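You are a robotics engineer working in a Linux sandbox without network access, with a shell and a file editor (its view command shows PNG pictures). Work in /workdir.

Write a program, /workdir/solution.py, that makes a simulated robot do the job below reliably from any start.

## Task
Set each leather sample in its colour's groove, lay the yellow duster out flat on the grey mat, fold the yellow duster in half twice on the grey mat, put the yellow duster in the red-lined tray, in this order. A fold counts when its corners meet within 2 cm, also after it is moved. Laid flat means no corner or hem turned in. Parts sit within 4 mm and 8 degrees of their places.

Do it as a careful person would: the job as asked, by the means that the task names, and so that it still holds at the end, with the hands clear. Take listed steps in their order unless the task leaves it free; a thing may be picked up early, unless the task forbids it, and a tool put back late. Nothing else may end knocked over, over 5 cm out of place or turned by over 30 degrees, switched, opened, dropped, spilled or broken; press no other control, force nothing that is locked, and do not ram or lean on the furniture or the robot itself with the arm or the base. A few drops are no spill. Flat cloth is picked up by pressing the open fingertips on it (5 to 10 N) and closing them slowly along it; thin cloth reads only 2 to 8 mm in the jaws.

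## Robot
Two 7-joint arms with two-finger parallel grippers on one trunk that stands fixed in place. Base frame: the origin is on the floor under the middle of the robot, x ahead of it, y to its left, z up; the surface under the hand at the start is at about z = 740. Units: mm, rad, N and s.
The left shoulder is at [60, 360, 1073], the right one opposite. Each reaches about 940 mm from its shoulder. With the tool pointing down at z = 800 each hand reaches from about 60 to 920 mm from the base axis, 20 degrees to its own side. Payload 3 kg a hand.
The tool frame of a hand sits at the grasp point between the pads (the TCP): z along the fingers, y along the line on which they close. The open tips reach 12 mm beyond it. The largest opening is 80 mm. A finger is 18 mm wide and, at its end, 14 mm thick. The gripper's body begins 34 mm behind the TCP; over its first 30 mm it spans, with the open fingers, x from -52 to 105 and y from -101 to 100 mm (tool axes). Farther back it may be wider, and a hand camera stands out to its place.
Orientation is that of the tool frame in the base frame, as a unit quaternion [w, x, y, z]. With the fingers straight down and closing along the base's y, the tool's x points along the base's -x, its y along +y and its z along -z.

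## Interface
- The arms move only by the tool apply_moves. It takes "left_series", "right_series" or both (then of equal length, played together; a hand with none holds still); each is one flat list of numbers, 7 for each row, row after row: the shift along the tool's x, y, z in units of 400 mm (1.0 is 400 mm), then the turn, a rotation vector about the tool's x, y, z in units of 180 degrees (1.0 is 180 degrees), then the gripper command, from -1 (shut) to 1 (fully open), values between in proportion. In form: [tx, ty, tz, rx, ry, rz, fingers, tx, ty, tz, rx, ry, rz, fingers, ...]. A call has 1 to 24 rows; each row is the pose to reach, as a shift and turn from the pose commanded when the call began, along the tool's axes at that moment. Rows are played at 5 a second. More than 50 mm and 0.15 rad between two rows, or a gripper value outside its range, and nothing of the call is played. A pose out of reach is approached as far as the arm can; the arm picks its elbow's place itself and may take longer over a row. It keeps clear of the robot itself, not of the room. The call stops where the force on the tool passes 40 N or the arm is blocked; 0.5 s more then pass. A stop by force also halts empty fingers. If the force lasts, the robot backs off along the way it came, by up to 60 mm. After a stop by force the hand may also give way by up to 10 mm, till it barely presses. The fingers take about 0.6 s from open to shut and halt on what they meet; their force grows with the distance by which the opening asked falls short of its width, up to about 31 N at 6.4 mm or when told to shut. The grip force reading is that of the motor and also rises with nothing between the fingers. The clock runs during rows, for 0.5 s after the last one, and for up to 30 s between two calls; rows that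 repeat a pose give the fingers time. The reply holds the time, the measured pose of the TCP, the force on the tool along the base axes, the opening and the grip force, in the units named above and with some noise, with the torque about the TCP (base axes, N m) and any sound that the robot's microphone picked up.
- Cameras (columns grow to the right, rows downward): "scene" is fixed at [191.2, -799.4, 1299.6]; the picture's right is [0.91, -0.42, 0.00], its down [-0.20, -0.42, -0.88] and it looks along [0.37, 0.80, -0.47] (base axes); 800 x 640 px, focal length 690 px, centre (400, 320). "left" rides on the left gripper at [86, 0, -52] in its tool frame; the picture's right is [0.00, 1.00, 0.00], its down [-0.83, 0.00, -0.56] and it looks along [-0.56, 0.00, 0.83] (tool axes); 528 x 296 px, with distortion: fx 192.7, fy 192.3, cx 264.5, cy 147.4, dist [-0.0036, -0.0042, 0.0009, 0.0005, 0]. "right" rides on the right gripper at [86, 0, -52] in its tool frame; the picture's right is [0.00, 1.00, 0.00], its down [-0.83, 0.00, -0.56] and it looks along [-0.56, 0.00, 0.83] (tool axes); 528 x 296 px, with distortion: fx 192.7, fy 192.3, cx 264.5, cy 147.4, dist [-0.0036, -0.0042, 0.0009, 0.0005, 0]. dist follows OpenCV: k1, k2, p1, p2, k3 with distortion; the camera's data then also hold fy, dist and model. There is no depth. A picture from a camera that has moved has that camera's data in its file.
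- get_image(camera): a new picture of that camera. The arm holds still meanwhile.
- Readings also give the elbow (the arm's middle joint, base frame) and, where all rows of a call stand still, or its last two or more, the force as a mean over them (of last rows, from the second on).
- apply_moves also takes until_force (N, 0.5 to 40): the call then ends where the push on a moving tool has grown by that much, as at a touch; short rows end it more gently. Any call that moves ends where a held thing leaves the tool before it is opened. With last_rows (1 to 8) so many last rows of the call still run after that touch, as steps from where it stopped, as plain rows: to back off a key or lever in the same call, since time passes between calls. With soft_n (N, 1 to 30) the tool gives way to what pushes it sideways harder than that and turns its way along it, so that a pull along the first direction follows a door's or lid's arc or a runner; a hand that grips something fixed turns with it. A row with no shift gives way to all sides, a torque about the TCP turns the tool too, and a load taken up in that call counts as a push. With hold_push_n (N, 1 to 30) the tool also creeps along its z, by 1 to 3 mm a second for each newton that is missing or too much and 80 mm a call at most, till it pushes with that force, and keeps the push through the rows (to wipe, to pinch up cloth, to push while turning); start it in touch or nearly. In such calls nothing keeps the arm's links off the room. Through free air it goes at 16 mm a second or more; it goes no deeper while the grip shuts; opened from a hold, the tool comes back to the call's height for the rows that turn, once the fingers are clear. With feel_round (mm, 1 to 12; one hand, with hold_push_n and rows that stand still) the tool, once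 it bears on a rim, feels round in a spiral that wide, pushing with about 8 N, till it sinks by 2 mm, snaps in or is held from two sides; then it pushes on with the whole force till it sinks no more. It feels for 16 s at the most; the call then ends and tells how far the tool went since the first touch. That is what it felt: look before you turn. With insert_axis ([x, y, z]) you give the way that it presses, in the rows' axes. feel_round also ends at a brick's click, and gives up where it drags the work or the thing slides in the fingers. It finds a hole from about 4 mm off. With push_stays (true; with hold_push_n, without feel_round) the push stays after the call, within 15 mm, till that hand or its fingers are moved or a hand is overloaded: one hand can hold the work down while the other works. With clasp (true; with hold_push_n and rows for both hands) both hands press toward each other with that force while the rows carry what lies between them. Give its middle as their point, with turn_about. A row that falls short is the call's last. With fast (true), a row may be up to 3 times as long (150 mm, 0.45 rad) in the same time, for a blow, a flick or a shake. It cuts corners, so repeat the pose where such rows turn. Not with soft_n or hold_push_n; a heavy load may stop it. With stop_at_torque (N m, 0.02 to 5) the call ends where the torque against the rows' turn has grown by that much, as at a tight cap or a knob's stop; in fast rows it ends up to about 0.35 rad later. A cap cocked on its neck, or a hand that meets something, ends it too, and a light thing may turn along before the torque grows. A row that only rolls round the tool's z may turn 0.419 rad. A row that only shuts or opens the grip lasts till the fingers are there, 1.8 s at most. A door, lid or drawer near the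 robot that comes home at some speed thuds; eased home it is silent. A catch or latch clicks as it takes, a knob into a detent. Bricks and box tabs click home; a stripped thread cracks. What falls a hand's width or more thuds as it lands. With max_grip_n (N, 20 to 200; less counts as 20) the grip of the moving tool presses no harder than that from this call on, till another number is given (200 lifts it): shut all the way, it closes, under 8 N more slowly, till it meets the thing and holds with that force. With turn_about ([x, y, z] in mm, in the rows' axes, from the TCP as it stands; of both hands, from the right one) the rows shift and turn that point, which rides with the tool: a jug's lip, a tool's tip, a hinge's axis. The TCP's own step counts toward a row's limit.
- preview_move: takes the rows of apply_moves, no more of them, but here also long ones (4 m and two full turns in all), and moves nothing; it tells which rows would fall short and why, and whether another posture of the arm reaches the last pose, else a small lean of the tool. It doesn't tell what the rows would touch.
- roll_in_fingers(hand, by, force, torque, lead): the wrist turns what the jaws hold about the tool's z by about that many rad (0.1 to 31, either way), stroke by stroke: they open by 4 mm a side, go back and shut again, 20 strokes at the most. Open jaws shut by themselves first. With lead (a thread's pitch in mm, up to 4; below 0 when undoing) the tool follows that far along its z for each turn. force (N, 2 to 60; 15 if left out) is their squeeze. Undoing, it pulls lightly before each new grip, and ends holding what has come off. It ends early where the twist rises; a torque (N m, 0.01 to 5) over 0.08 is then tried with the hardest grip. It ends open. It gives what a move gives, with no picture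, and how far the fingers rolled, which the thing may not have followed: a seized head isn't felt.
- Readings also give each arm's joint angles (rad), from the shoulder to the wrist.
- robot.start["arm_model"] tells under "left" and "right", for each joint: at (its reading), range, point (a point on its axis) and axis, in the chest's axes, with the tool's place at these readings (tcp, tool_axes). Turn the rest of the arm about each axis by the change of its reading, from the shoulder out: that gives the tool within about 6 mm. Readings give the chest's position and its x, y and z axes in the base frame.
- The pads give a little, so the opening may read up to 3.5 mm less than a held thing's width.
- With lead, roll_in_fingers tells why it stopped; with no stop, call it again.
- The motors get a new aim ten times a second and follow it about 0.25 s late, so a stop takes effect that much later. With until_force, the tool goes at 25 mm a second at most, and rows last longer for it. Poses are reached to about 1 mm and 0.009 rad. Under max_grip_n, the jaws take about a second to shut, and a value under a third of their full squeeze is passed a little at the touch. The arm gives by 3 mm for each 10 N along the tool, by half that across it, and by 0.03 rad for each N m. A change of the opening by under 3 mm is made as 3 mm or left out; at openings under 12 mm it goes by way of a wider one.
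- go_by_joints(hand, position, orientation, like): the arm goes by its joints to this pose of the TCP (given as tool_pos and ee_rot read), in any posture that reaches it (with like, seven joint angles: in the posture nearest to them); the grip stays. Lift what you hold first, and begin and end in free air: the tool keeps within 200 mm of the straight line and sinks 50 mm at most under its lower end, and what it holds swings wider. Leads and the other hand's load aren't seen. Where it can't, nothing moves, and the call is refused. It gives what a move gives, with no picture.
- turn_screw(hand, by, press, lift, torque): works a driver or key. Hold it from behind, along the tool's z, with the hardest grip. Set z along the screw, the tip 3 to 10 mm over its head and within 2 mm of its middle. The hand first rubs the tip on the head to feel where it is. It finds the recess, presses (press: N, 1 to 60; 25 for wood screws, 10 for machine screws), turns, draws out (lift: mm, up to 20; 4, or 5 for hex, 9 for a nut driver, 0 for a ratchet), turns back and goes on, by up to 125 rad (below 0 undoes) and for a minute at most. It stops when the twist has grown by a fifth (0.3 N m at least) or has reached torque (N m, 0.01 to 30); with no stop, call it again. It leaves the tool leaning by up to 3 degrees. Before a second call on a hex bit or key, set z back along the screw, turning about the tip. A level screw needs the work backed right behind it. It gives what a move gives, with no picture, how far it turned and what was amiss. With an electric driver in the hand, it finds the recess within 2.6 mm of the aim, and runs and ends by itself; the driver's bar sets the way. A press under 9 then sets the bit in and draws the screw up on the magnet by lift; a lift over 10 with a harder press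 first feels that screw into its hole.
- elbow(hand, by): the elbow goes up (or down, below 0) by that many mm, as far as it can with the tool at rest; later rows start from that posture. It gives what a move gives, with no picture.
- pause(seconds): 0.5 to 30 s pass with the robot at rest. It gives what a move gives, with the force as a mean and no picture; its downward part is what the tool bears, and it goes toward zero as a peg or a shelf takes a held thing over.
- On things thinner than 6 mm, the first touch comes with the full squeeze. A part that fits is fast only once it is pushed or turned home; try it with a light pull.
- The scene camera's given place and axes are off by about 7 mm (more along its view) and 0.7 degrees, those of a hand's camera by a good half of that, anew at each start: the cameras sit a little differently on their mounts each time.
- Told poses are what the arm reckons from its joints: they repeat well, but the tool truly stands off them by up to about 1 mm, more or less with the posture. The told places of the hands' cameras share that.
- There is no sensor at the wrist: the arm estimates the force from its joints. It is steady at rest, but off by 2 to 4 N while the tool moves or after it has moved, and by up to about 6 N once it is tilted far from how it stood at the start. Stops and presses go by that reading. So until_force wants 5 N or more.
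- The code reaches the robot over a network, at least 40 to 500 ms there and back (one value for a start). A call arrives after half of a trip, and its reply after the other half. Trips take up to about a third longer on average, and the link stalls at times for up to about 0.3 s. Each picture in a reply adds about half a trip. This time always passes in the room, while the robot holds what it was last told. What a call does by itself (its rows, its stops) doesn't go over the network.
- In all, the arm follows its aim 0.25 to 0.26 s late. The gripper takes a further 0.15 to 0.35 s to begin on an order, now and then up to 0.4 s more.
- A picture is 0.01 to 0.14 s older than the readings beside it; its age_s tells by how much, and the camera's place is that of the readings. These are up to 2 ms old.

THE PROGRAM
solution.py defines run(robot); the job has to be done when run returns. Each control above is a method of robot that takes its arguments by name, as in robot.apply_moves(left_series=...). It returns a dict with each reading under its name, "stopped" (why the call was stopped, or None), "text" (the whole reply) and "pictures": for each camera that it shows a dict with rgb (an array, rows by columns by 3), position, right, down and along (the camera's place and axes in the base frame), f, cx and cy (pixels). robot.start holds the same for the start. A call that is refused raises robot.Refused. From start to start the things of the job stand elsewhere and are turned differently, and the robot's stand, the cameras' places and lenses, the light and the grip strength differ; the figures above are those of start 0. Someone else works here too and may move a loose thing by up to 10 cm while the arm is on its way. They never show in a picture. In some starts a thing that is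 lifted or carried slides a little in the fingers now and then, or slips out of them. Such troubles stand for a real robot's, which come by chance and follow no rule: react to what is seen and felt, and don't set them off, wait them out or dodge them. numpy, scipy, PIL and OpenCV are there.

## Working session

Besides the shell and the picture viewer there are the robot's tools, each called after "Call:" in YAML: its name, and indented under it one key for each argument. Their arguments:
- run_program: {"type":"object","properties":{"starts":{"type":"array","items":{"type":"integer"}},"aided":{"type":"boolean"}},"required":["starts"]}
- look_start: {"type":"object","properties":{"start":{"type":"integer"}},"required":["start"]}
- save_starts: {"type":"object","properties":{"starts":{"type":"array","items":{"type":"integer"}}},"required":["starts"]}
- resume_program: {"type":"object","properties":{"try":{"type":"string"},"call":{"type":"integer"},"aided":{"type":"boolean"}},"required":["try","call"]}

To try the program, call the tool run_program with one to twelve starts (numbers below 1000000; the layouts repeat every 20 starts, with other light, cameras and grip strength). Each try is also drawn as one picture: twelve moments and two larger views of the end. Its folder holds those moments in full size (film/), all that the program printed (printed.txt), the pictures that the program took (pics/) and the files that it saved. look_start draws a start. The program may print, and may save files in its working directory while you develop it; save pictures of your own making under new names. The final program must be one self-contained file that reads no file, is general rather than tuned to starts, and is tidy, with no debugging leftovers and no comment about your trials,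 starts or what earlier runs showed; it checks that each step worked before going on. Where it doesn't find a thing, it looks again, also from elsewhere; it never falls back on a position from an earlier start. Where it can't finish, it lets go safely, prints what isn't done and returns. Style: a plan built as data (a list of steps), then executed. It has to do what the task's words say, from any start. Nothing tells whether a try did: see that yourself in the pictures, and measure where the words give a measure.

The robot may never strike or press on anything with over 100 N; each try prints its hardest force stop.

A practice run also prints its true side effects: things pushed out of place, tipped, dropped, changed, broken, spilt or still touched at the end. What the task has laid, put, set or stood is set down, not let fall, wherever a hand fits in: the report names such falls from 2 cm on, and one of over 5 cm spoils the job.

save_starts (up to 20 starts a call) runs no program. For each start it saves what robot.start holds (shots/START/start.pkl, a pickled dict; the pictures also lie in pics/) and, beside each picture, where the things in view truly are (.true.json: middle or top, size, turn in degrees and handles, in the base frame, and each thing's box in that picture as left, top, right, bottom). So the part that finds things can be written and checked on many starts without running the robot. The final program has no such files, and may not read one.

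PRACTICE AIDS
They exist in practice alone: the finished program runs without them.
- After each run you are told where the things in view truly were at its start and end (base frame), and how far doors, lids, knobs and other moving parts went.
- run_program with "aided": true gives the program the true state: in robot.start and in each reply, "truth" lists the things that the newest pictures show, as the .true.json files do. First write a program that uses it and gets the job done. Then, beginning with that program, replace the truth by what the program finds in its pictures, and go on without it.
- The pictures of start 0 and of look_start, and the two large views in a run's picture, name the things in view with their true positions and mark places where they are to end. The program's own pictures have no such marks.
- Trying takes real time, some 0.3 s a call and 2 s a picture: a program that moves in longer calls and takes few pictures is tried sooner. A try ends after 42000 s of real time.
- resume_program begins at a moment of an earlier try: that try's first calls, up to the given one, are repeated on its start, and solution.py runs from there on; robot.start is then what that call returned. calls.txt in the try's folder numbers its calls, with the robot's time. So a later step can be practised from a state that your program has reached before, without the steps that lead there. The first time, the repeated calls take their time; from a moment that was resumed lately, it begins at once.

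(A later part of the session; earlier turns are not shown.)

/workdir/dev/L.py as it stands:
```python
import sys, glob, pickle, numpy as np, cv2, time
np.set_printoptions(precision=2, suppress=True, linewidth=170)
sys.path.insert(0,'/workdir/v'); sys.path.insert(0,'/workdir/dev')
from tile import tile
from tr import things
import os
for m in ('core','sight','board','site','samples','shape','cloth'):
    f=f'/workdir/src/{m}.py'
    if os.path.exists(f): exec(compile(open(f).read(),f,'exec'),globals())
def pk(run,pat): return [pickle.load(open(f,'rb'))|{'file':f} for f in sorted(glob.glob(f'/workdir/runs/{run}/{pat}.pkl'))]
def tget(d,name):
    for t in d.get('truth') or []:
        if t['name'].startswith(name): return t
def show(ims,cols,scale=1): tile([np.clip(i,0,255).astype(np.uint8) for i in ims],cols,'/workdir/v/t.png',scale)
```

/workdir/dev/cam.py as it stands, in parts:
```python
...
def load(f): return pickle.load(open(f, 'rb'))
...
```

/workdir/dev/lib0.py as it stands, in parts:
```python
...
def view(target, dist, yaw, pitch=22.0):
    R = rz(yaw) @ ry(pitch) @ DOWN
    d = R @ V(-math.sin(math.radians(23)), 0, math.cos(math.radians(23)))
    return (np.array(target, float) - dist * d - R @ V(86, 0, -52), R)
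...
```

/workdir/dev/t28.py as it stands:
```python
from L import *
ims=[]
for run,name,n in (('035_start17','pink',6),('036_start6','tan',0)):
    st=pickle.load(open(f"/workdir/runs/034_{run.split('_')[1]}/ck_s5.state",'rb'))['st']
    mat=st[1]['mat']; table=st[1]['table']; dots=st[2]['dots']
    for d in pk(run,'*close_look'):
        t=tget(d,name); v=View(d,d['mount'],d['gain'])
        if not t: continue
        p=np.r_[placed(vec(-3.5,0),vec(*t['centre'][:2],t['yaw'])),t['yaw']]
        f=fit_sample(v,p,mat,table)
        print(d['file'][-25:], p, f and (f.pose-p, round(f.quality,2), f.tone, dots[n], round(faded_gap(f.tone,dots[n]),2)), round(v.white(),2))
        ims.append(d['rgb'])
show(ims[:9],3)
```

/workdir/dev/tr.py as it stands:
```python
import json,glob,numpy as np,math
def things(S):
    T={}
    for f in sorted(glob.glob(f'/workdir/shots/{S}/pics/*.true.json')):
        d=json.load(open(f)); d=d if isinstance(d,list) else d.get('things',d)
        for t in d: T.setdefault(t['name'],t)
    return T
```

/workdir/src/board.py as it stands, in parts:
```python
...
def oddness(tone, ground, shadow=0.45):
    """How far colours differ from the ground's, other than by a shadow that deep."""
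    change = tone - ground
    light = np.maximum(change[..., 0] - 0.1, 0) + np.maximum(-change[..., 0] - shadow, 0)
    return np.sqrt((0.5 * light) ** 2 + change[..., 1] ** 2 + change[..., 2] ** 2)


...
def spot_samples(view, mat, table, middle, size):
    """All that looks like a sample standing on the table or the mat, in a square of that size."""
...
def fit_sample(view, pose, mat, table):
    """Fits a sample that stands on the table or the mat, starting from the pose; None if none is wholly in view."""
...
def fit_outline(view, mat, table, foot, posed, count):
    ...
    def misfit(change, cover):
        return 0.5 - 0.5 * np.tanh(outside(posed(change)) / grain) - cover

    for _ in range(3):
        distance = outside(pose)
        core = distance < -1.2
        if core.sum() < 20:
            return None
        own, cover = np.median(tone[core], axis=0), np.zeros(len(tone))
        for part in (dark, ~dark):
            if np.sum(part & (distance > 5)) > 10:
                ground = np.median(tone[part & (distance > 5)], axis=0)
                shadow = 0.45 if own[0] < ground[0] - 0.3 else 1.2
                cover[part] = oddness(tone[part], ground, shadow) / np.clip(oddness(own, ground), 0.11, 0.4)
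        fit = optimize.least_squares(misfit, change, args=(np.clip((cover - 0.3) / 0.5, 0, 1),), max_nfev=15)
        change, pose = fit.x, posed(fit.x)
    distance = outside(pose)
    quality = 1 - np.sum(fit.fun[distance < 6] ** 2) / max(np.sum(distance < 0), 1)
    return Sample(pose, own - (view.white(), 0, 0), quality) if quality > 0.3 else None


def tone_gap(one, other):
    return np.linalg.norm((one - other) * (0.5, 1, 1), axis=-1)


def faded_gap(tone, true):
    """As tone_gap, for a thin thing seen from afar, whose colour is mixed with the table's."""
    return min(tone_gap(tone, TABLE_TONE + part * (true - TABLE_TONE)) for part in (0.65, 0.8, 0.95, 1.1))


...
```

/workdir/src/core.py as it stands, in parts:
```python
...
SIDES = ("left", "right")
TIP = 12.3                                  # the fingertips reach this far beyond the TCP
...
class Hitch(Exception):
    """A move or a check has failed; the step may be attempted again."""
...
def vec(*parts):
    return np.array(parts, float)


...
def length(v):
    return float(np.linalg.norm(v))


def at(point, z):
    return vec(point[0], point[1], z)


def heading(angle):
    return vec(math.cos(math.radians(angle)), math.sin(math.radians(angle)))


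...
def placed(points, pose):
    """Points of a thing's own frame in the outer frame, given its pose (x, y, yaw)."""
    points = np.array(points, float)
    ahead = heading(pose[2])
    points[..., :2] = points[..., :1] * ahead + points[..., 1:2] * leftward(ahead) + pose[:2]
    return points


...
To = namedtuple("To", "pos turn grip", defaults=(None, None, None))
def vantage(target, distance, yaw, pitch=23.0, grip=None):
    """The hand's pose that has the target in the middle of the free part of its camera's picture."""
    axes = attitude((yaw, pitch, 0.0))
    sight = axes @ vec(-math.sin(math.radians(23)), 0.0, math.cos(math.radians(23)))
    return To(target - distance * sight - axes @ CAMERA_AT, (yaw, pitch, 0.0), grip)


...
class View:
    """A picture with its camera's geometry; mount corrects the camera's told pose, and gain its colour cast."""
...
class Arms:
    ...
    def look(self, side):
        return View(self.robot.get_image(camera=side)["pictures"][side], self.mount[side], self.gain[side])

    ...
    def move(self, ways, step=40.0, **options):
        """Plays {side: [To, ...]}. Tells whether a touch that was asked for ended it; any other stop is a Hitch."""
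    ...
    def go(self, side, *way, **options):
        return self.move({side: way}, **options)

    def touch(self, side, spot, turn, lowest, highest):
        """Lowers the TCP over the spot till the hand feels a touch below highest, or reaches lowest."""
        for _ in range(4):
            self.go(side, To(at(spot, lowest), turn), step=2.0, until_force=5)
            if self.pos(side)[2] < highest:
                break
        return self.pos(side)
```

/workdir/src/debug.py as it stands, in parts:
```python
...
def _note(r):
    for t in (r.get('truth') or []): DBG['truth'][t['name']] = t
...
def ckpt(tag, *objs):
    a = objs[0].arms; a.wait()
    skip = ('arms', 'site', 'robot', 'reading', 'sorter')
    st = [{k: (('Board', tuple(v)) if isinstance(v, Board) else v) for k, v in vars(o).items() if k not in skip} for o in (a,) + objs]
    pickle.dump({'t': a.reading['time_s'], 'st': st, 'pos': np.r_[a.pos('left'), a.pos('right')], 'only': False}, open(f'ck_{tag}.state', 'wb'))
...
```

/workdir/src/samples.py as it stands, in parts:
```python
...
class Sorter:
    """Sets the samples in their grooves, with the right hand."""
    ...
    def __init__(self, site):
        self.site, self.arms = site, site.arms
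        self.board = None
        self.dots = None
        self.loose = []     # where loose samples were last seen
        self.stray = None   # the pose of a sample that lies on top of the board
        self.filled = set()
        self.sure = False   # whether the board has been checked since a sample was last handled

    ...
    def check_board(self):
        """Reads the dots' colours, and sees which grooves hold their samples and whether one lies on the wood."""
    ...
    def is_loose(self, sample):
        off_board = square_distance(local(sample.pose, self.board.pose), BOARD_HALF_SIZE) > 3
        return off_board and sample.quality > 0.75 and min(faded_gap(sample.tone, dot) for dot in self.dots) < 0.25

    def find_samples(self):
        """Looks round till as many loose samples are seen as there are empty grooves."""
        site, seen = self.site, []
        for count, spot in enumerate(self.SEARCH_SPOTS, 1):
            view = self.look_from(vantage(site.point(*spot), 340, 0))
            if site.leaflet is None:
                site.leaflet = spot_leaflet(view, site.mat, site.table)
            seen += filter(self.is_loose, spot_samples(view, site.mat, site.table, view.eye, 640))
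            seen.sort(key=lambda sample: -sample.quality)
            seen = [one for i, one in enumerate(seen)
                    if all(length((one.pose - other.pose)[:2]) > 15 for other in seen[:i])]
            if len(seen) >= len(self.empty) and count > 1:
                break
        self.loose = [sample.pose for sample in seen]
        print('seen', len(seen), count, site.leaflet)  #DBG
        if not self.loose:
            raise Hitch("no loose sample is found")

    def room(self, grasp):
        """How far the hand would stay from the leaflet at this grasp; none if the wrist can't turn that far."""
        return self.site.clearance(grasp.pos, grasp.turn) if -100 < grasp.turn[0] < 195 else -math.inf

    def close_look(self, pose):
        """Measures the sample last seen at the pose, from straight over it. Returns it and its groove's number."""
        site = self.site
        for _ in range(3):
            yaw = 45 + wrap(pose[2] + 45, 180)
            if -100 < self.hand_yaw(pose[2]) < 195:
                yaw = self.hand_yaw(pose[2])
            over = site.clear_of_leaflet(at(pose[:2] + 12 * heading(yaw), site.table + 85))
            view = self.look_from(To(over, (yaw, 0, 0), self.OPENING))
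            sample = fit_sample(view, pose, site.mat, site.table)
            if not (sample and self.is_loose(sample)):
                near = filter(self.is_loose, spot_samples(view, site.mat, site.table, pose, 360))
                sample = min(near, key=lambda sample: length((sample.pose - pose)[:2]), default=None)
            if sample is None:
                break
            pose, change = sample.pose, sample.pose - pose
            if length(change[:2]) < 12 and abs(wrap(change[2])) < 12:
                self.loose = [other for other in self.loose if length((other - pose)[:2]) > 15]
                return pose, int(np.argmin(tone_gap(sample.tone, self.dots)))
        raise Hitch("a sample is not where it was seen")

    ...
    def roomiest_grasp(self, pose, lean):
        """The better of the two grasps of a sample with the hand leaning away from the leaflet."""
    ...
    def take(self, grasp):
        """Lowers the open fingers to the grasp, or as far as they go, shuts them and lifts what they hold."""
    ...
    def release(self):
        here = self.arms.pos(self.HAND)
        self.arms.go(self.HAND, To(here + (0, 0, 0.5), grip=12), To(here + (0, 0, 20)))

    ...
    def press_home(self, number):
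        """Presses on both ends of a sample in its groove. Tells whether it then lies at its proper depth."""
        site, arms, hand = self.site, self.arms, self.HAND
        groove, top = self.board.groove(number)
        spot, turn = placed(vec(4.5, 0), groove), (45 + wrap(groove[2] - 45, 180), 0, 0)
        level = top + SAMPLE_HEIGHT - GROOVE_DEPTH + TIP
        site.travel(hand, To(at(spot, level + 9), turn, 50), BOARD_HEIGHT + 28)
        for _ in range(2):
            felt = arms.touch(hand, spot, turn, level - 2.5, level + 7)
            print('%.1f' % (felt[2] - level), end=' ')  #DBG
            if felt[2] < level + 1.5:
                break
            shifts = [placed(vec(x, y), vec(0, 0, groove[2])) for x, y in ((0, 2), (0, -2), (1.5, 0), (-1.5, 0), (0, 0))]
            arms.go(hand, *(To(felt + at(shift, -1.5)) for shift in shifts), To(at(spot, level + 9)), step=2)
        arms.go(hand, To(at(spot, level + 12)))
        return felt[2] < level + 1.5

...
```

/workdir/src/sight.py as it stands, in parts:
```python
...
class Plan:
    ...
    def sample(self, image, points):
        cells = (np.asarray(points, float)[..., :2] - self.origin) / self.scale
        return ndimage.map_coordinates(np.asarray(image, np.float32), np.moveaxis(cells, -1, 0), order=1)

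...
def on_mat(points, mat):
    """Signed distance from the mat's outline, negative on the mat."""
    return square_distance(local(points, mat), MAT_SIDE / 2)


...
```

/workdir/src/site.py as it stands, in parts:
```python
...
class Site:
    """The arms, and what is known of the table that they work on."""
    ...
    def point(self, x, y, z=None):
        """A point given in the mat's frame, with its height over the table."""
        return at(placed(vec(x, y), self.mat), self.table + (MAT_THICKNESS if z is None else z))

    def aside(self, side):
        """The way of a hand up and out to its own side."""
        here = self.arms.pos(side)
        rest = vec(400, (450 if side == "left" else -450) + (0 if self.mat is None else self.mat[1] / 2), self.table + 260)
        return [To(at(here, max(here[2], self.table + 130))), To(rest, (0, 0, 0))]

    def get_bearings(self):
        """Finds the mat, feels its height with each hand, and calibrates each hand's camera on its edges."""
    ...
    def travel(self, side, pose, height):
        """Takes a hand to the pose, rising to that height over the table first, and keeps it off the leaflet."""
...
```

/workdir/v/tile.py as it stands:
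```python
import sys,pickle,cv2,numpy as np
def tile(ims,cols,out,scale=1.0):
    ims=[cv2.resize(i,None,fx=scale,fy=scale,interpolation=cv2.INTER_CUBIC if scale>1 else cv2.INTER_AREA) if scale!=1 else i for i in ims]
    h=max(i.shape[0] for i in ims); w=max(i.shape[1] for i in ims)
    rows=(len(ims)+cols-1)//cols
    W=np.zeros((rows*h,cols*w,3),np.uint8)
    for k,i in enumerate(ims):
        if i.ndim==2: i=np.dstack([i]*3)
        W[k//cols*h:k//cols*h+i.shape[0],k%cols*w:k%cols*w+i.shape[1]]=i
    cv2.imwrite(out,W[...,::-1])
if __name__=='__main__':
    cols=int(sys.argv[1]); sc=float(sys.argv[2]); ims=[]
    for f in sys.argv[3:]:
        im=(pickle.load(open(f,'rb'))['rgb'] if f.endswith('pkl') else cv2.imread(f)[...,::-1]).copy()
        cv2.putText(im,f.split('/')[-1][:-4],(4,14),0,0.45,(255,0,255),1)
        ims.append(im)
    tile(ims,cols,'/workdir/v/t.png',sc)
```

View /workdir/v/t.png

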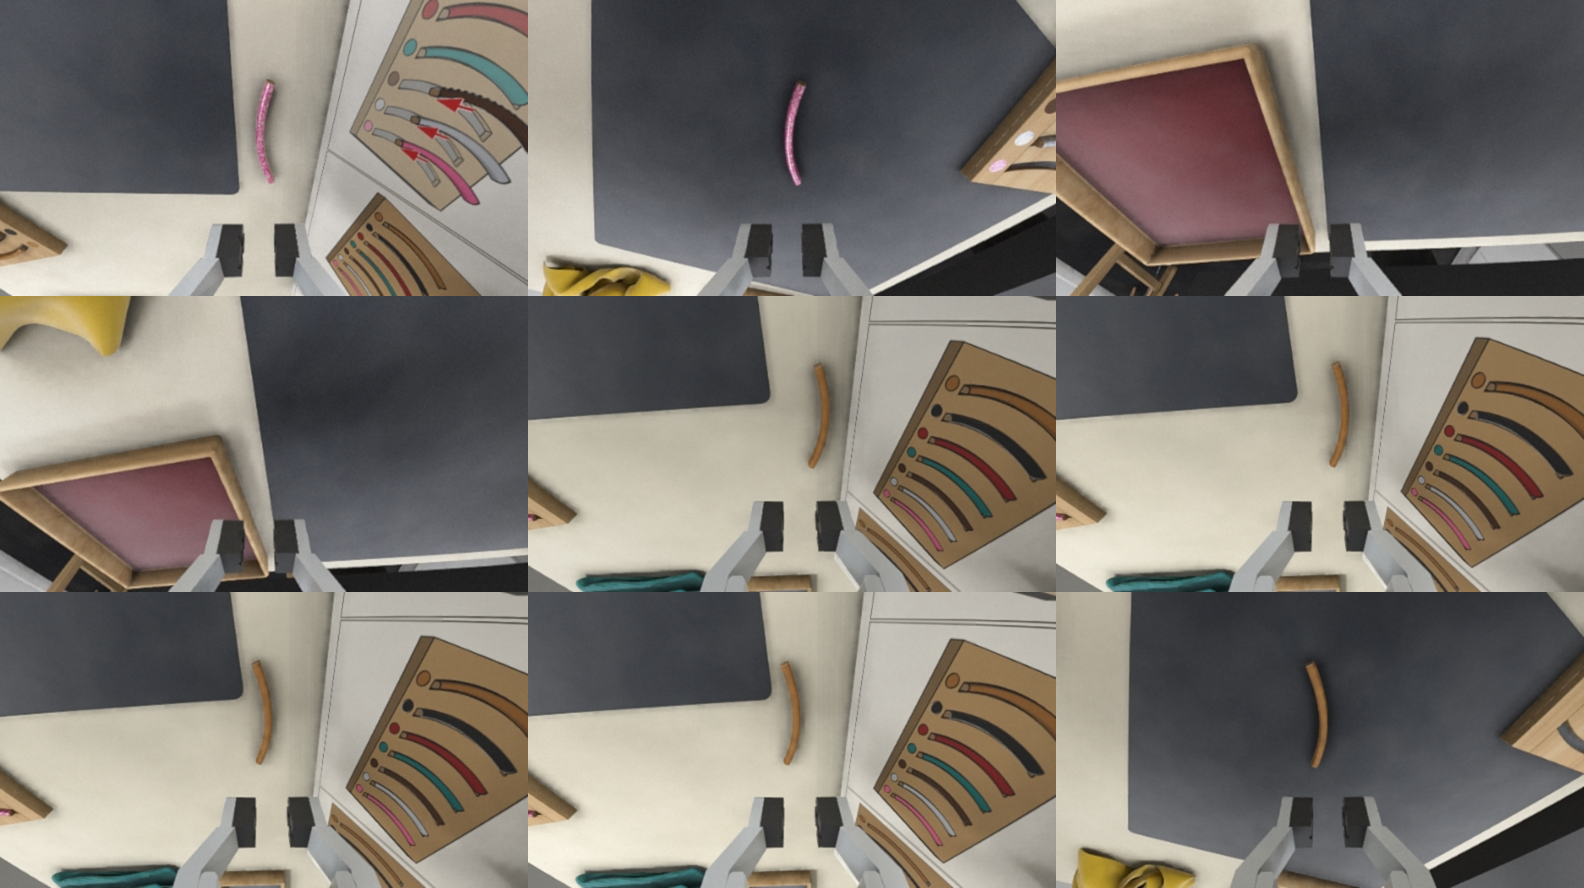

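```bash
cd /workdir/src; cat > x4.py <<'E'
def run(robot):
    _note(robot.start)
    site = Site(robot); so = Sorter(site); a = site.arms
    site.get_bearings(); so.check_board(); so.find_samples()
    spots = [(x, y) for x in (-90, 20, 130) for y in (-60, 40, 140)]
    done = []
    for k, pose in enumerate(list(so.loose)):
        try:
            pose, n = so.close_look(pose)
            g = [so.roomiest_grasp(pose, l) for l in so.LEANS]; g = next(x for x in g if so.room(x) > 3)
            so.take(g); spot = site.point(*spots[k + 1]); yaw = 10 * k - 20
            site.travel('right', To(spot + (0, 0, TIP + 16), (yaw, 0, 0)), 62); a.go('right', To(spot + (0, 0, TIP + 2)), step=2, until_force=5); so.release()
            site.travel('right', To(at(spot[:2] + 12 * heading(yaw), site.table + 85), (yaw, 0, 0), 16), 62); a.look('right', 'near')
        except Exception as e: print('X', repr(e))
    for spot in so.SEARCH_SPOTS[2:4] + ((30, 120), (30, 0)):
        site.travel('right', vantage(site.point(*spot), 340, 0), 62); a.look('right', 'far')
    ckpt('m', site, so)
E
./build.sh core.py sight.py board.py site.py samples.py shape.py debug.py x4.py
```

```text
built
```

Call:
run_program:
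  starts: [2,23]
  aided: true

```text
start 2: the program ran to its end; ended at 249 s after 124 calls; force stops 0; side effects: none; picture: runs/037_start2/film.png
truly, at the start (base frame, mm): grooved sample board middle [391.0, -242.0, 748.0], turned -99.0 degrees; tan leather sample middle [664.0, -307.0, 745.0], turned -116.0 degrees; black leather sample middle [562.0, -320.0, 745.0], turned -89.0 degrees; red leather sample middle [670.0, -403.0, 745.0], turned 8.0 degrees; teal leather sample middle [554.0, -217.0, 745.0], turned -91.0 degrees; brown studded leather sample middle [553.0, -375.0, 745.0], turned -88.0 degrees; silver glitter leather sample middle [534.0, -254.0, 745.0], turned -99.0 degrees; pink glitter leather sample middle [686.0, -218.0, 745.0], turned -83.0 degrees; yellow duster middle [717.0, 316.0, 755.0], its own corners [[803.0, 372.0, 741.0], [813.0, 291.0, 744.0], [628.0, 329.0, 744.0], [679.0, 407.0, 741.0]], 26% lying open; grey mat top [517.0, 10.0, 742.0], turned 90.0 degrees; cloth tray top [435.0, 311.0, 744.0], turned -92.0 degrees; sample leaflet middle [864.0, -266.0, 873.0], turned -89.0 degrees; red-lined tray middle [435.0, 311.0, 752.0], turned -92.0 degrees; folded teal t-shirt middle [473.0, -552.0, 771.0], turned -89.0 degrees; folded teal t-shirt middle [476.0, -548.0, 750.0], turned -91.0 degrees; blue-lined tray middle [682.0, -555.0, 750.0], turned -90.0 degrees
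truly, at the end (base frame, mm): grooved sample board middle [391.0, -242.0, 748.0], turned -99.0 degrees; tan leather sample middle [425.0, 47.0, 747.0], turned -109.0 degrees; black leather sample middle [649.0, 47.0, 747.0], turned -50.0 degrees; red leather sample middle [536.0, -54.0, 747.0], turned -90.0 degrees; teal leather sample middle [536.0, 146.0, 747.0], turned -69.0 degrees; brown studded leather sample middle [649.0, -53.0, 747.0], turned -60.0 degrees; silver glitter leather sample middle [537.0, 46.0, 747.0], turned -80.0 degrees; pink glitter leather sample middle [426.0, 147.0, 747.0], turned -100.0 degrees; yellow duster middle [717.0, 316.0, 755.0], its own corners [[803.0, 372.0, 741.0], [813.0, 291.0, 744.0], [628.0, 329.0, 744.0], [679.0, 407.0, 741.0]], 26% lying open; grey mat top [517.0, 10.0, 742.0], turned 90.0 degrees; cloth tray top [435.0, 311.0, 744.0], turned -92.0 degrees; red-lined tray middle [435.0, 311.0, 752.0], turned -92.0 degrees; sample leaflet middle [864.0, -266.0, 873.0], turned -89.0 degrees
left [ 1.   5.   7.6  0.2 -0.3 -0.1] 754.0 right [  3.5   1.  -13.1   0.3  -0.5  -0.2] 753.9 check [] stray 0.00
seen 7 2 [ 768.66 -269.69    1.  ]
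took -0.8 6.3 took 0.5 6.3 took -0.9 6.3 took 0.1 6.3 took 0.2 6.3 took -0.5 6.3 took 0.3 6.3

start 23: the program ran to its end; ended at 226 s after 124 calls; force stops 0; side effects: none; picture: runs/037_start23/film.png
truly, at the start (base frame, mm): grooved sample board middle [460.0, -303.0, 746.0], turned -86.0 degrees; tan leather sample middle [723.0, -274.0, 745.0], turned -87.0 degrees; black leather sample middle [593.0, -318.0, 745.0], turned -86.0 degrees; red leather sample middle [697.0, -321.0, 745.0], turned -96.0 degrees; teal leather sample middle [639.0, -208.0, 745.0], turned -81.0 degrees; brown studded leather sample middle [707.0, -381.0, 745.0], turned -104.0 degrees; silver glitter leather sample middle [589.0, -264.0, 745.0], turned -105.0 degrees; pink glitter leather sample middle [748.0, -233.0, 745.0], turned -88.0 degrees; yellow duster middle [758.0, 339.0, 756.0], its own corners [[829.0, 402.0, 741.0], [861.0, 340.0, 748.0], [675.0, 329.0, 741.0], [761.0, 431.0, 741.0]], 25% lying open; grey mat top [567.0, 10.0, 742.0], turned 90.0 degrees; cloth tray top [484.0, 319.0, 744.0], turned -88.0 degrees; red-lined tray middle [484.0, 319.0, 752.0], turned -88.0 degrees; folded teal t-shirt middle [522.0, -552.0, 771.0], turned -89.0 degrees; folded teal t-shirt middle [525.0, -548.0, 750.0], turned -91.0 degrees; sample leaflet middle [920.0, -207.0, 873.0], turned -91.0 degrees; blue-lined tray middle [732.0, -555.0, 750.0], turned -90.0 degrees
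truly, at the end (base frame, mm): grooved sample board middle [460.0, -303.0, 746.0], turned -86.0 degrees; tan leather sample middle [475.0, 46.0, 747.0], turned -110.0 degrees; black leather sample middle [699.0, 46.0, 747.0], turned -50.0 degrees; red leather sample middle [587.0, 146.0, 747.0], turned -69.0 degrees; teal leather sample middle [586.0, 45.0, 747.0], turned -79.0 degrees; brown studded leather sample middle [699.0, -53.0, 747.0], turned -60.0 degrees; silver glitter leather sample middle [476.0, 146.0, 747.0], turned -100.0 degrees; pink glitter leather sample middle [585.0, -54.0, 747.0], turned -90.0 degrees; yellow duster middle [758.0, 339.0, 756.0], its own corners [[829.0, 402.0, 741.0], [861.0, 340.0, 748.0], [675.0, 329.0, 741.0], [761.0, 431.0, 741.0]], 25% lying open; grey mat top [567.0, 10.0, 742.0], turned 90.0 degrees; cloth tray top [484.0, 319.0, 744.0], turned -88.0 degrees; red-lined tray middle [484.0, 319.0, 752.0], turned -88.0 degrees; sample leaflet middle [920.0, -207.0, 873.0], turned -91.0 degrees
left [-4.4  4.8 -1.2 -0.  -0.3  0.2] 754.2 right [ 0.4 -0.7  0.1  0.3  0.1 -0. ] 754.1 check [] stray 0.01
seen 7 2 [ 825.03 -195.49   -1.  ]
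took 0.3 5.6 took 0.7 5.6 took 0.0 6.0 took -0.9 5.6 took -0.3 5.6 took -0.2 5.6 took 0.0 5.6
```

```bash
cd /workdir/dev; cat > t29.py <<'E'
from L import *
NM=('tan','black','red l','teal','brown','silver','pink')
ims=[]
for run in ('037_start2','037_start23'):
    st=pickle.load(open(f"/workdir/runs/{run}/ck_m.state",'rb'))['st']
    mat=st[1]['mat']; table=st[1]['table']; dots=st[2]['dots']
    for d in pk(run,'*near'):
        v=View(d,d['mount'],d['gain']); h=vec(*d['reading']['right_tool_pos'][:2])
        n=min((n for n in range(7) if tget(d,NM[n])),key=lambda n:length(tget(d,NM[n])['centre'][:2]-h)); t=tget(d,NM[n])
        p=np.r_[placed(vec(-3.6,0),vec(*t['centre'][:2],t['yaw'])),t['yaw']]
        f=fit_sample(v,p+(2,2,3),mat,table)
        print(NM[n], f and ((f.pose-p).round(1), round(float(f.quality),2), f.tone-dots[n], round(float(faded_gap(f.tone,dots[n])),2), int(np.argmin(tone_gap(f.tone,dots)))==n))
        if n in (1,4,5): ims.append(d['rgb'])
    for d in pk(run,'*far'):
        v=View(d,d['mount'],d['gain']); out=[]
        for f in spot_samples(v,mat,table,v.eye,640):
            n=min((n for n in range(7) if tget(d,NM[n])),key=lambda n:length(tget(d,NM[n])['centre'][:2]-f.pose[:2])); e=length(tget(d,NM[n])['centre'][:2]-f.pose[:2])
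            out.append('%s %.2f %.2f'%(NM[n][:3] if e<10 else '??',f.quality,min(faded_gap(f.tone,x) for x in dots)))
        print(out)
    ims.append(d['rgb'])
show(ims,4,0.8)
E
python3 t29.py
```

```text
tan (array([ 1.6, -0.2, -0. ]), 0.66, array([0.1 , 0.03, 0.02]), 0.07, True)
pink (array([ 1.5, -0.2,  0.2]), 0.7, array([ 0.52, -0.06, -0.01]), 0.26, True)
red l (array([1.6, 0.1, 0. ]), 0.62, array([-0.11,  0.14, -0.  ]), 0.08, True)
silver (array([0.7, 0.9, 1.1]), 0.95, array([ 0.39, -0.  , -0.  ]), 0.18, True)
teal (array([1.2, 0.8, 0. ]), 0.7, array([ 0.27, -0.16, -0.1 ]), 0.19, True)
brown (array([0.7, 0.7, 0.1]), 0.92, array([-0.18,  0.01, -0.03]), 0.08, True)
black (array([ 2.5, -0.5,  1. ]), 0.72, array([-0.3 , -0.05, -0.1 ]), 0.15, True)
['sil 0.92 0.03', 'bro 0.88 0.15', 'red 0.35 0.14', 'tea 0.68 0.12', '?? 0.38 0.16', '?? 0.51 0.18']
['sil 0.95 0.10', 'pin 0.63 0.08', 'tan 0.42 0.11', 'tea 0.61 0.09', 'tea 0.55 0.09']
['sil 0.95 0.11', 'pin 0.60 0.08', 'bro 0.94 0.19', 'tan 0.51 0.15', '?? 0.37 0.12', 'tea 0.37 0.07', 'red 0.41 0.17', 'red 0.61 0.30', '?? 0.49 0.10', 'sil 0.95 0.14']
['sil 0.95 0.07', 'pin 0.64 0.04', 'tan 0.45 0.10', 'bro 0.90 0.16', '?? 0.33 0.17', '?? 0.38 0.10', 'tea 0.56 0.10', '?? 0.38 0.07', '?? 0.47 0.11']
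tan (array([0.5, 0.9, 0.3]), 0.65, array([0.23, 0.02, 0.02]), 0.12, True)
silver (array([0. , 1. , 0.6]), 0.95, array([ 0.36, -0.  ,  0.  ]), 0.17, True)
pink (array([0.3, 0.5, 0.4]), 0.71, array([ 0.09, -0.09, -0.01]), 0.05, True)
teal (array([-0.3,  1.4, -0.3]), 0.72, array([ 0.52, -0.13, -0.09]), 0.29, True)
red l (array([ 0.5,  1.7, -0.3]), 0.62, array([ 0.33,  0.08, -0.03]), 0.19, True)
brown (array([-0.5,  0.5,  0.3]), 0.91, array([-0.07,  0.  , -0.03]), 0.06, True)
black (array([1.5, 0.4, 0.8]), 0.67, array([-0.23, -0.05, -0.09]), 0.13, True)
['bro 0.87 0.10', '?? 0.64 0.13', 'red 0.73 0.16', '?? 0.32 0.06', 'bla 0.78 0.16']
['sil 0.91 0.04', 'pin 0.42 0.06', 'tan 0.39 0.06', '?? 0.79 0.10', 'red 0.46 0.09', '?? 0.70 0.11', '?? 0.32 0.18', '?? 0.49 0.12', 'tea 0.48 0.04', '?? 0.48 0.09', 'sil 0.90 0.06', 'red 0.66 0.09']
['sil 0.94 0.02', 'pin 0.53 0.08', 'tan 0.41 0.09', 'bro 0.34 0.12', 'tea 0.39 0.05', '?? 0.52 0.11', '?? 0.43 0.08']
['pin 0.43 0.07', 'bro 0.88 0.13', '?? 0.37 0.15', 'tea 0.45 0.03', 'red 0.45 0.10', '?? 0.71 0.11', '?? 0.44 0.13', '?? 0.30 0.11']
```

View /workdir/v/t.png

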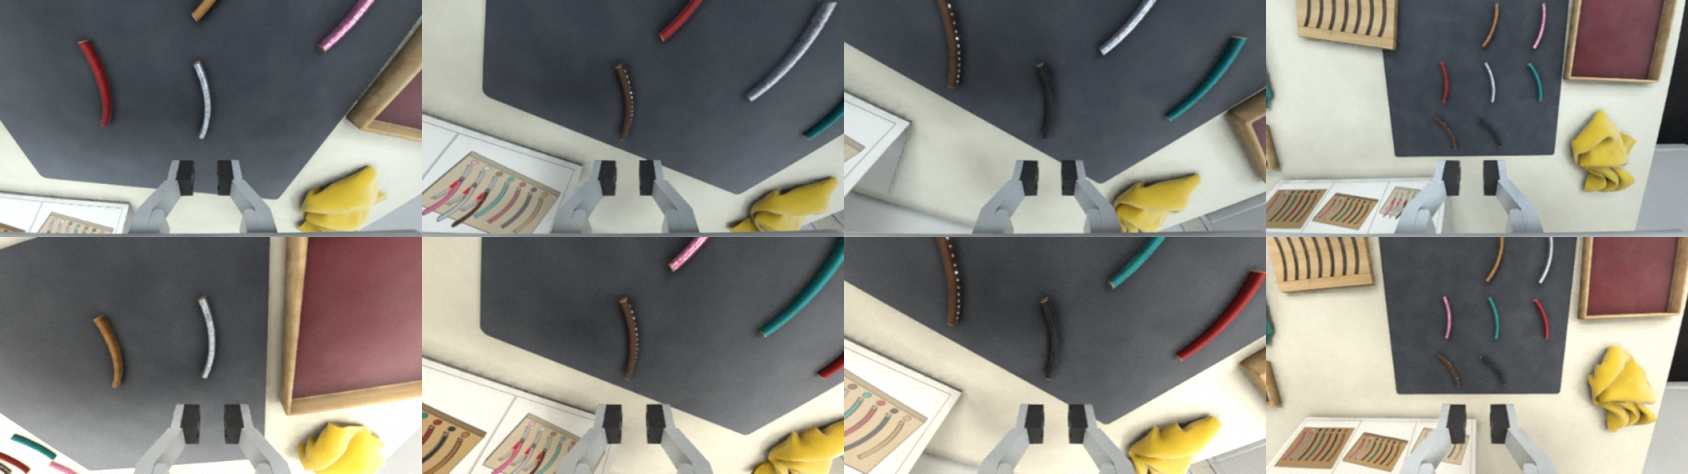

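```bash
cd /workdir/src; python3 - <<'E'
s=open('board.py').read()
s=s.replace('''        own, cover = np.median(tone[core], axis=0), np.zeros(len(tone))
        for part in (dark, ~dark):
            if np.sum(part & (distance > 5)) > 10:
                ground = np.median(tone[part & (distance > 5)], axis=0)
                shadow = 0.45 if own[0] < ground[0] - 0.3 else 1.2
                cover[part] = oddness(tone[part], ground, shadow) / np.clip(oddness(own, ground), 0.11, 0.4)
''','''        own, cover, white = np.median(tone[core], axis=0), np.zeros(len(tone)), view.white()
        for part, darkness, most in ((dark, 1.0, 2.0), (~dark, 0.0, 0.4)):
            if np.sum(part & (distance > 5)) > 10:
                ground = np.median(tone[part & (distance > 5)], axis=0)
                shadow = 0.45 if own[0] < ground[0] - 0.3 else 1.2
                if darkness and own[0] < ground[0] - 0.12:
                    shadow = 0.1
                cover[part] = oddness(tone[part], ground, shadow) / np.clip(oddness(own, ground), 0.11, most)
                white = max(white, ground[0] + darkness)
''').replace("own - (view.white(), 0, 0), quality","own - (white, 0, 0), quality")
open('board.py','w').write(s)
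E
cd ../dev; python3 t29.py; python3 t28.py
```

```text
tan (array([ 1.7, -0.2, -0.3]), 0.94, array([-0.07,  0.03,  0.02]), 0.04, True)
pink (array([ 1.6, -0.2,  0.3]), 0.89, array([ 0.01, -0.06, -0.01]), 0.04, True)
red l (array([ 1.9,  0. , -0.1]), 0.97, array([-0.14,  0.14, -0.  ]), 0.08, True)
silver (array([0.7, 0.9, 1.1]), 0.95, array([-0.11, -0.  , -0.  ]), 0.03, True)
teal (array([ 1.6,  0.9, -0.3]), 0.96, array([-0.13, -0.16, -0.1 ]), 0.12, True)
brown (array([0.7, 0.6, 0.2]), 0.98, array([-0.18,  0.01, -0.03]), 0.08, True)
black None
['sil 0.92 0.03', 'bro 0.92 0.15', 'red 0.84 0.13', 'tea 0.94 0.24', '?? 0.38 0.16', '?? 0.51 0.18']
['sil 0.95 0.10', 'pin 0.77 0.08', 'tan 0.78 0.11', 'red 0.86 0.18', 'tea 0.88 0.08', 'tea 0.88 0.13']
['sil 0.95 0.11', 'pin 0.85 0.08', 'bro 0.97 0.19', 'tan 0.84 0.15', '?? 0.37 0.12', 'tea 0.73 0.07', '?? 0.36 0.08', 'red 0.90 0.18', 'red 0.93 0.23', '?? 0.54 0.09', 'sil 0.95 0.14']
['sil 0.96 0.07', 'pin 0.84 0.04', 'tan 0.78 0.10', 'bro 0.94 0.16', '?? 0.33 0.17', '?? 0.38 0.10', 'red 0.82 0.14', 'tea 0.87 0.09', '?? 0.46 0.08', '?? 0.41 0.25', '?? 0.47 0.11']
tan (array([0.7, 0.8, 0.2]), 0.94, array([0.  , 0.02, 0.02]), 0.03, True)
silver (array([0. , 1. , 0.6]), 0.94, array([-0.05, -0.  ,  0.  ]), 0.02, True)
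pink (array([0.2, 0.5, 0.5]), 0.89, array([ 0.09, -0.09, -0.01]), 0.05, True)
teal (array([ 0.7,  1.6, -0.9]), 0.96, array([ 0.04, -0.13, -0.09]), 0.08, True)
red l (array([ 0.8,  1.8, -0.5]), 0.97, array([-0.01,  0.08, -0.03]), 0.08, True)
brown (array([-0.6,  0.5,  0.3]), 0.98, array([-0.07,  0.  , -0.03]), 0.06, True)
black None
['bro 0.95 0.10', '?? 0.64 0.17', 'red 0.97 0.24', '?? 0.32 0.06']
['sil 0.91 0.04', 'pin 0.67 0.06', 'tan 0.75 0.06', '?? 0.79 0.07', 'red 0.93 0.12', '?? 0.70 0.11', '?? 0.32 0.18', 'red 0.67 0.19', 'tea 0.84 0.06', '?? 0.48 0.09', 'sil 0.90 0.07', 'red 0.93 0.10']
['sil 0.96 0.02', 'pin 0.77 0.08', 'tan 0.74 0.10', 'bro 0.34 0.12', 'tea 0.78 0.05', 'red 0.85 0.11', '?? 0.52 0.11', '?? 0.43 0.08']
['pin 0.73 0.07', 'bro 0.93 0.13', '?? 0.37 0.15', 'tea 0.80 0.03', 'red 0.92 0.10', '?? 0.71 0.10', '?? 0.44 0.13', '?? 0.30 0.11']
rt17/001_r_close_look.pkl [ 781.5  -119.18    3.  ] (array([-1.96, -1.59, -0.7 ]), np.float64(0.98), array([-0.21,  0.46,  0.13]), array([-0.24,  0.53,  0.13]), np.float64(0.03)) 5.23
rt17/002_r_close_look.pkl [ 628.06  -49.3  -151.  ] (array([-0.45,  0.16,  0.33]), np.float64(0.9), array([-0.04,  0.39,  0.11]), array([-0.24,  0.53,  0.13]), np.float64(0.12)) 5.19
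rt17/008_r_close_look.pkl [ 628.06  -49.3  -151.  ] None 5.22
rt17/009_r_close_look.pkl [ 628.06  -49.3  -151.  ] None 5.32
art6/001_r_close_look.pkl [ 700.49 -302.24  176.  ] (array([0.13, 0.1 , 0.08]), np.float64(0.97), array([-0.71,  0.36,  0.74]), array([-0.66,  0.34,  0.73]), np.float64(0.05)) 5.25
art6/002_r_close_look.pkl [ 694.5  -301.18  177.  ] (array([ 0.25, -0.22, -0.69]), np.float64(0.97), array([-0.7 ,  0.36,  0.73]), array([-0.66,  0.34,  0.73]), np.float64(0.05)) 5.31
art6/003_r_close_look.pkl [ 678.49 -301.24  176.  ] (array([-0.3 , -0.12,  0.41]), np.float64(0.97), array([-0.68,  0.36,  0.73]), array([-0.66,  0.34,  0.73]), np.float64(0.05)) 5.3
art6/004_r_close_look.pkl [ 678.49 -301.24  176.  ] (array([-0.48, -0.26,  0.28]), np.float64(0.97), array([-0.68,  0.36,  0.73]), array([-0.66,  0.34,  0.73]), np.float64(0.05)) 5.34
art6/005_r_close_look.pkl [ 529.  -151.8   31. ] (array([-0.63,  0.7 , -0.48]), np.float64(0.93), array([-0.51,  0.34,  0.67]), array([-0.66,  0.34,  0.73]), np.float64(0.07)) 5.16
art6/017_r_close_look.pkl [ 529.  -151.8   31. ] None 5.3
```

```bash
cd /workdir/src; python3 - <<'E'
s=open('board.py').read()
s=s.replace('''                shadow = 0.45 if own[0] < ground[0] - 0.3 else 1.2
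                if darkness and own[0] < ground[0] - 0.12:
                    shadow = 0.1
''','''                shadow = 0.45 if own[0] < ground[0] - 0.3 else 1.2
                if darkness and own[0] < ground[0] - 0.12:
                    shadow = SH
''')
open('/tmp/board_t.py','w').write(s)
E
cd ../dev; for sh in 0.2 0.28 0.35 0.45; do sed "s#^NM=#SH=$sh; exec(open('/tmp/board_t.py').read()); NM=#" t29.py > t30.py; echo $sh; python3 t30.py | grep -o "^black.*\|'bla[^']*'\|^brown.*" | tr '\n' ' '; echo; done
```

```text
0.2
brown (array([0.7, 0.6, 0.2]), 0.98, array([-0.18,  0.01, -0.03]), 0.08, True) black None brown (array([-0.6,  0.5,  0.3]), 0.98, array([-0.07,  0.  , -0.03]), 0.06, True) black None 'bla 0.51 0.19' 
0.28
brown (array([0.7, 0.6, 0.2]), 0.98, array([-0.18,  0.01, -0.03]), 0.08, True) black (array([ 3.2, -1. ,  1.2]), 0.49, array([-0.32, -0.06, -0.1 ]), 0.17, True) brown (array([-0.6,  0.5,  0.3]), 0.98, array([-0.07,  0.  , -0.03]), 0.06, True) black (array([2.1, 0.1, 1.3]), 0.42, array([-0.25, -0.05, -0.1 ]), 0.14, True) 'bla 0.62 0.18' 
0.35
brown (array([0.7, 0.6, 0.2]), 0.98, array([-0.18,  0.01, -0.03]), 0.08, True) black (array([ 3. , -0.9,  1.2]), 0.62, array([-0.31, -0.06, -0.1 ]), 0.16, True) brown (array([-0.6,  0.5,  0.3]), 0.98, array([-0.07,  0.  , -0.03]), 0.06, True) black (array([1.8, 0.1, 0.9]), 0.54, array([-0.24, -0.05, -0.1 ]), 0.13, True) 'bla 0.69 0.18' 
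0.45
brown (array([0.7, 0.6, 0.2]), 0.98, array([-0.18,  0.01, -0.03]), 0.08, True) black (array([ 2.7, -0.3,  1. ]), 0.72, array([-0.3 , -0.05, -0.1 ]), 0.15, True) brown (array([-0.6,  0.5,  0.3]), 0.98, array([-0.07,  0.  , -0.03]), 0.06, True) black (array([1.5, 0.4, 0.8]), 0.67, array([-0.23, -0.05, -0.09]), 0.13, True) 'bla 0.78 0.16' 
```

```bash
cd /workdir/src; python3 - <<'E'
s=open('board.py').read()
s=s.replace('''                if darkness and own[0] < ground[0] - 0.12:
                    shadow = 0.1
''','')
open('board.py','w').write(s)
s=open('samples.py').read()
s=s.replace('''        return off_board and sample.quality > 0.75 and min(faded_gap(sample.tone, dot) for dot in self.dots) < 0.25
''','''        least = 0.6 if on_mat(sample.pose, self.site.mat) < 0 else 0.75
        return off_board and sample.quality > least and min(faded_gap(sample.tone, dot) for dot in self.dots) < 0.25
''')
s=s.replace('''            seen += filter(self.is_loose, spot_samples(view, site.mat, site.table, view.eye, 640))
''','''            seen += [sample for sample in spot_samples(view, site.mat, site.table, view.eye, 640)
                     if self.is_loose(sample) and all(length((sample.pose - pose)[:2]) > 25 for pose in self.vain)]
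''')
s=s.replace('''        self.loose = [sample.pose for sample in seen]
''','''        self.loose = [sample.pose for sample in seen[:len(self.empty)]]
''')
s=s.replace('''        if not self.loose:
            raise Hitch("no loose sample is found")''','''        if not self.loose:
            self.vain = []
            raise Hitch("no loose sample is found")''')
s=s.replace('''        raise Hitch("a sample is not where it was seen")''','''        self.vain.append(pose)
        raise Hitch("a sample is not where it was seen")''')
s=s.replace('''        self.stray = None   # the pose''','''        self.vain = []      # where a close look has shown no sample
        self.stray = None   # the pose''')
s=s.replace("level + 1.5:","level + 2.8:").replace("felt[2] < level + 1.5","felt[2] < level + 2.8")
s=s.replace('''            felt = arms.touch(hand, spot, turn, level - 2.5, level + 7)''','''            felt = arms.touch(hand, spot, turn, level - 2.5, level + 8)''').replace("level + 9)","level + 10)")
open('samples.py','w').write(s)
E
grep -n "level + " samples.py; ./build.sh core.py sight.py board.py site.py samples.py shape.py debug.py x2.py; cat >> x2.py <<'E'
    site.arms.move({s: site.aside(s) for s in SIDES}); ckpt('done', site, so)
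E
./build.sh core.py sight.py board.py site.py samples.py shape.py debug.py x2.py
```

```text
313:        site.travel(hand, To(at(spot, level + 10), turn, 50), BOARD_HEIGHT + 28)
315:            felt = arms.touch(hand, spot, turn, level - 2.5, level + 8)
317:            if felt[2] < level + 2.8:
320:            arms.go(hand, *(To(felt + at(shift, -1.5)) for shift in shifts), To(at(spot, level + 10)), step=2)
321:        arms.go(hand, To(at(spot, level + 12)))
322:        return felt[2] < level + 2.8
built
built
```

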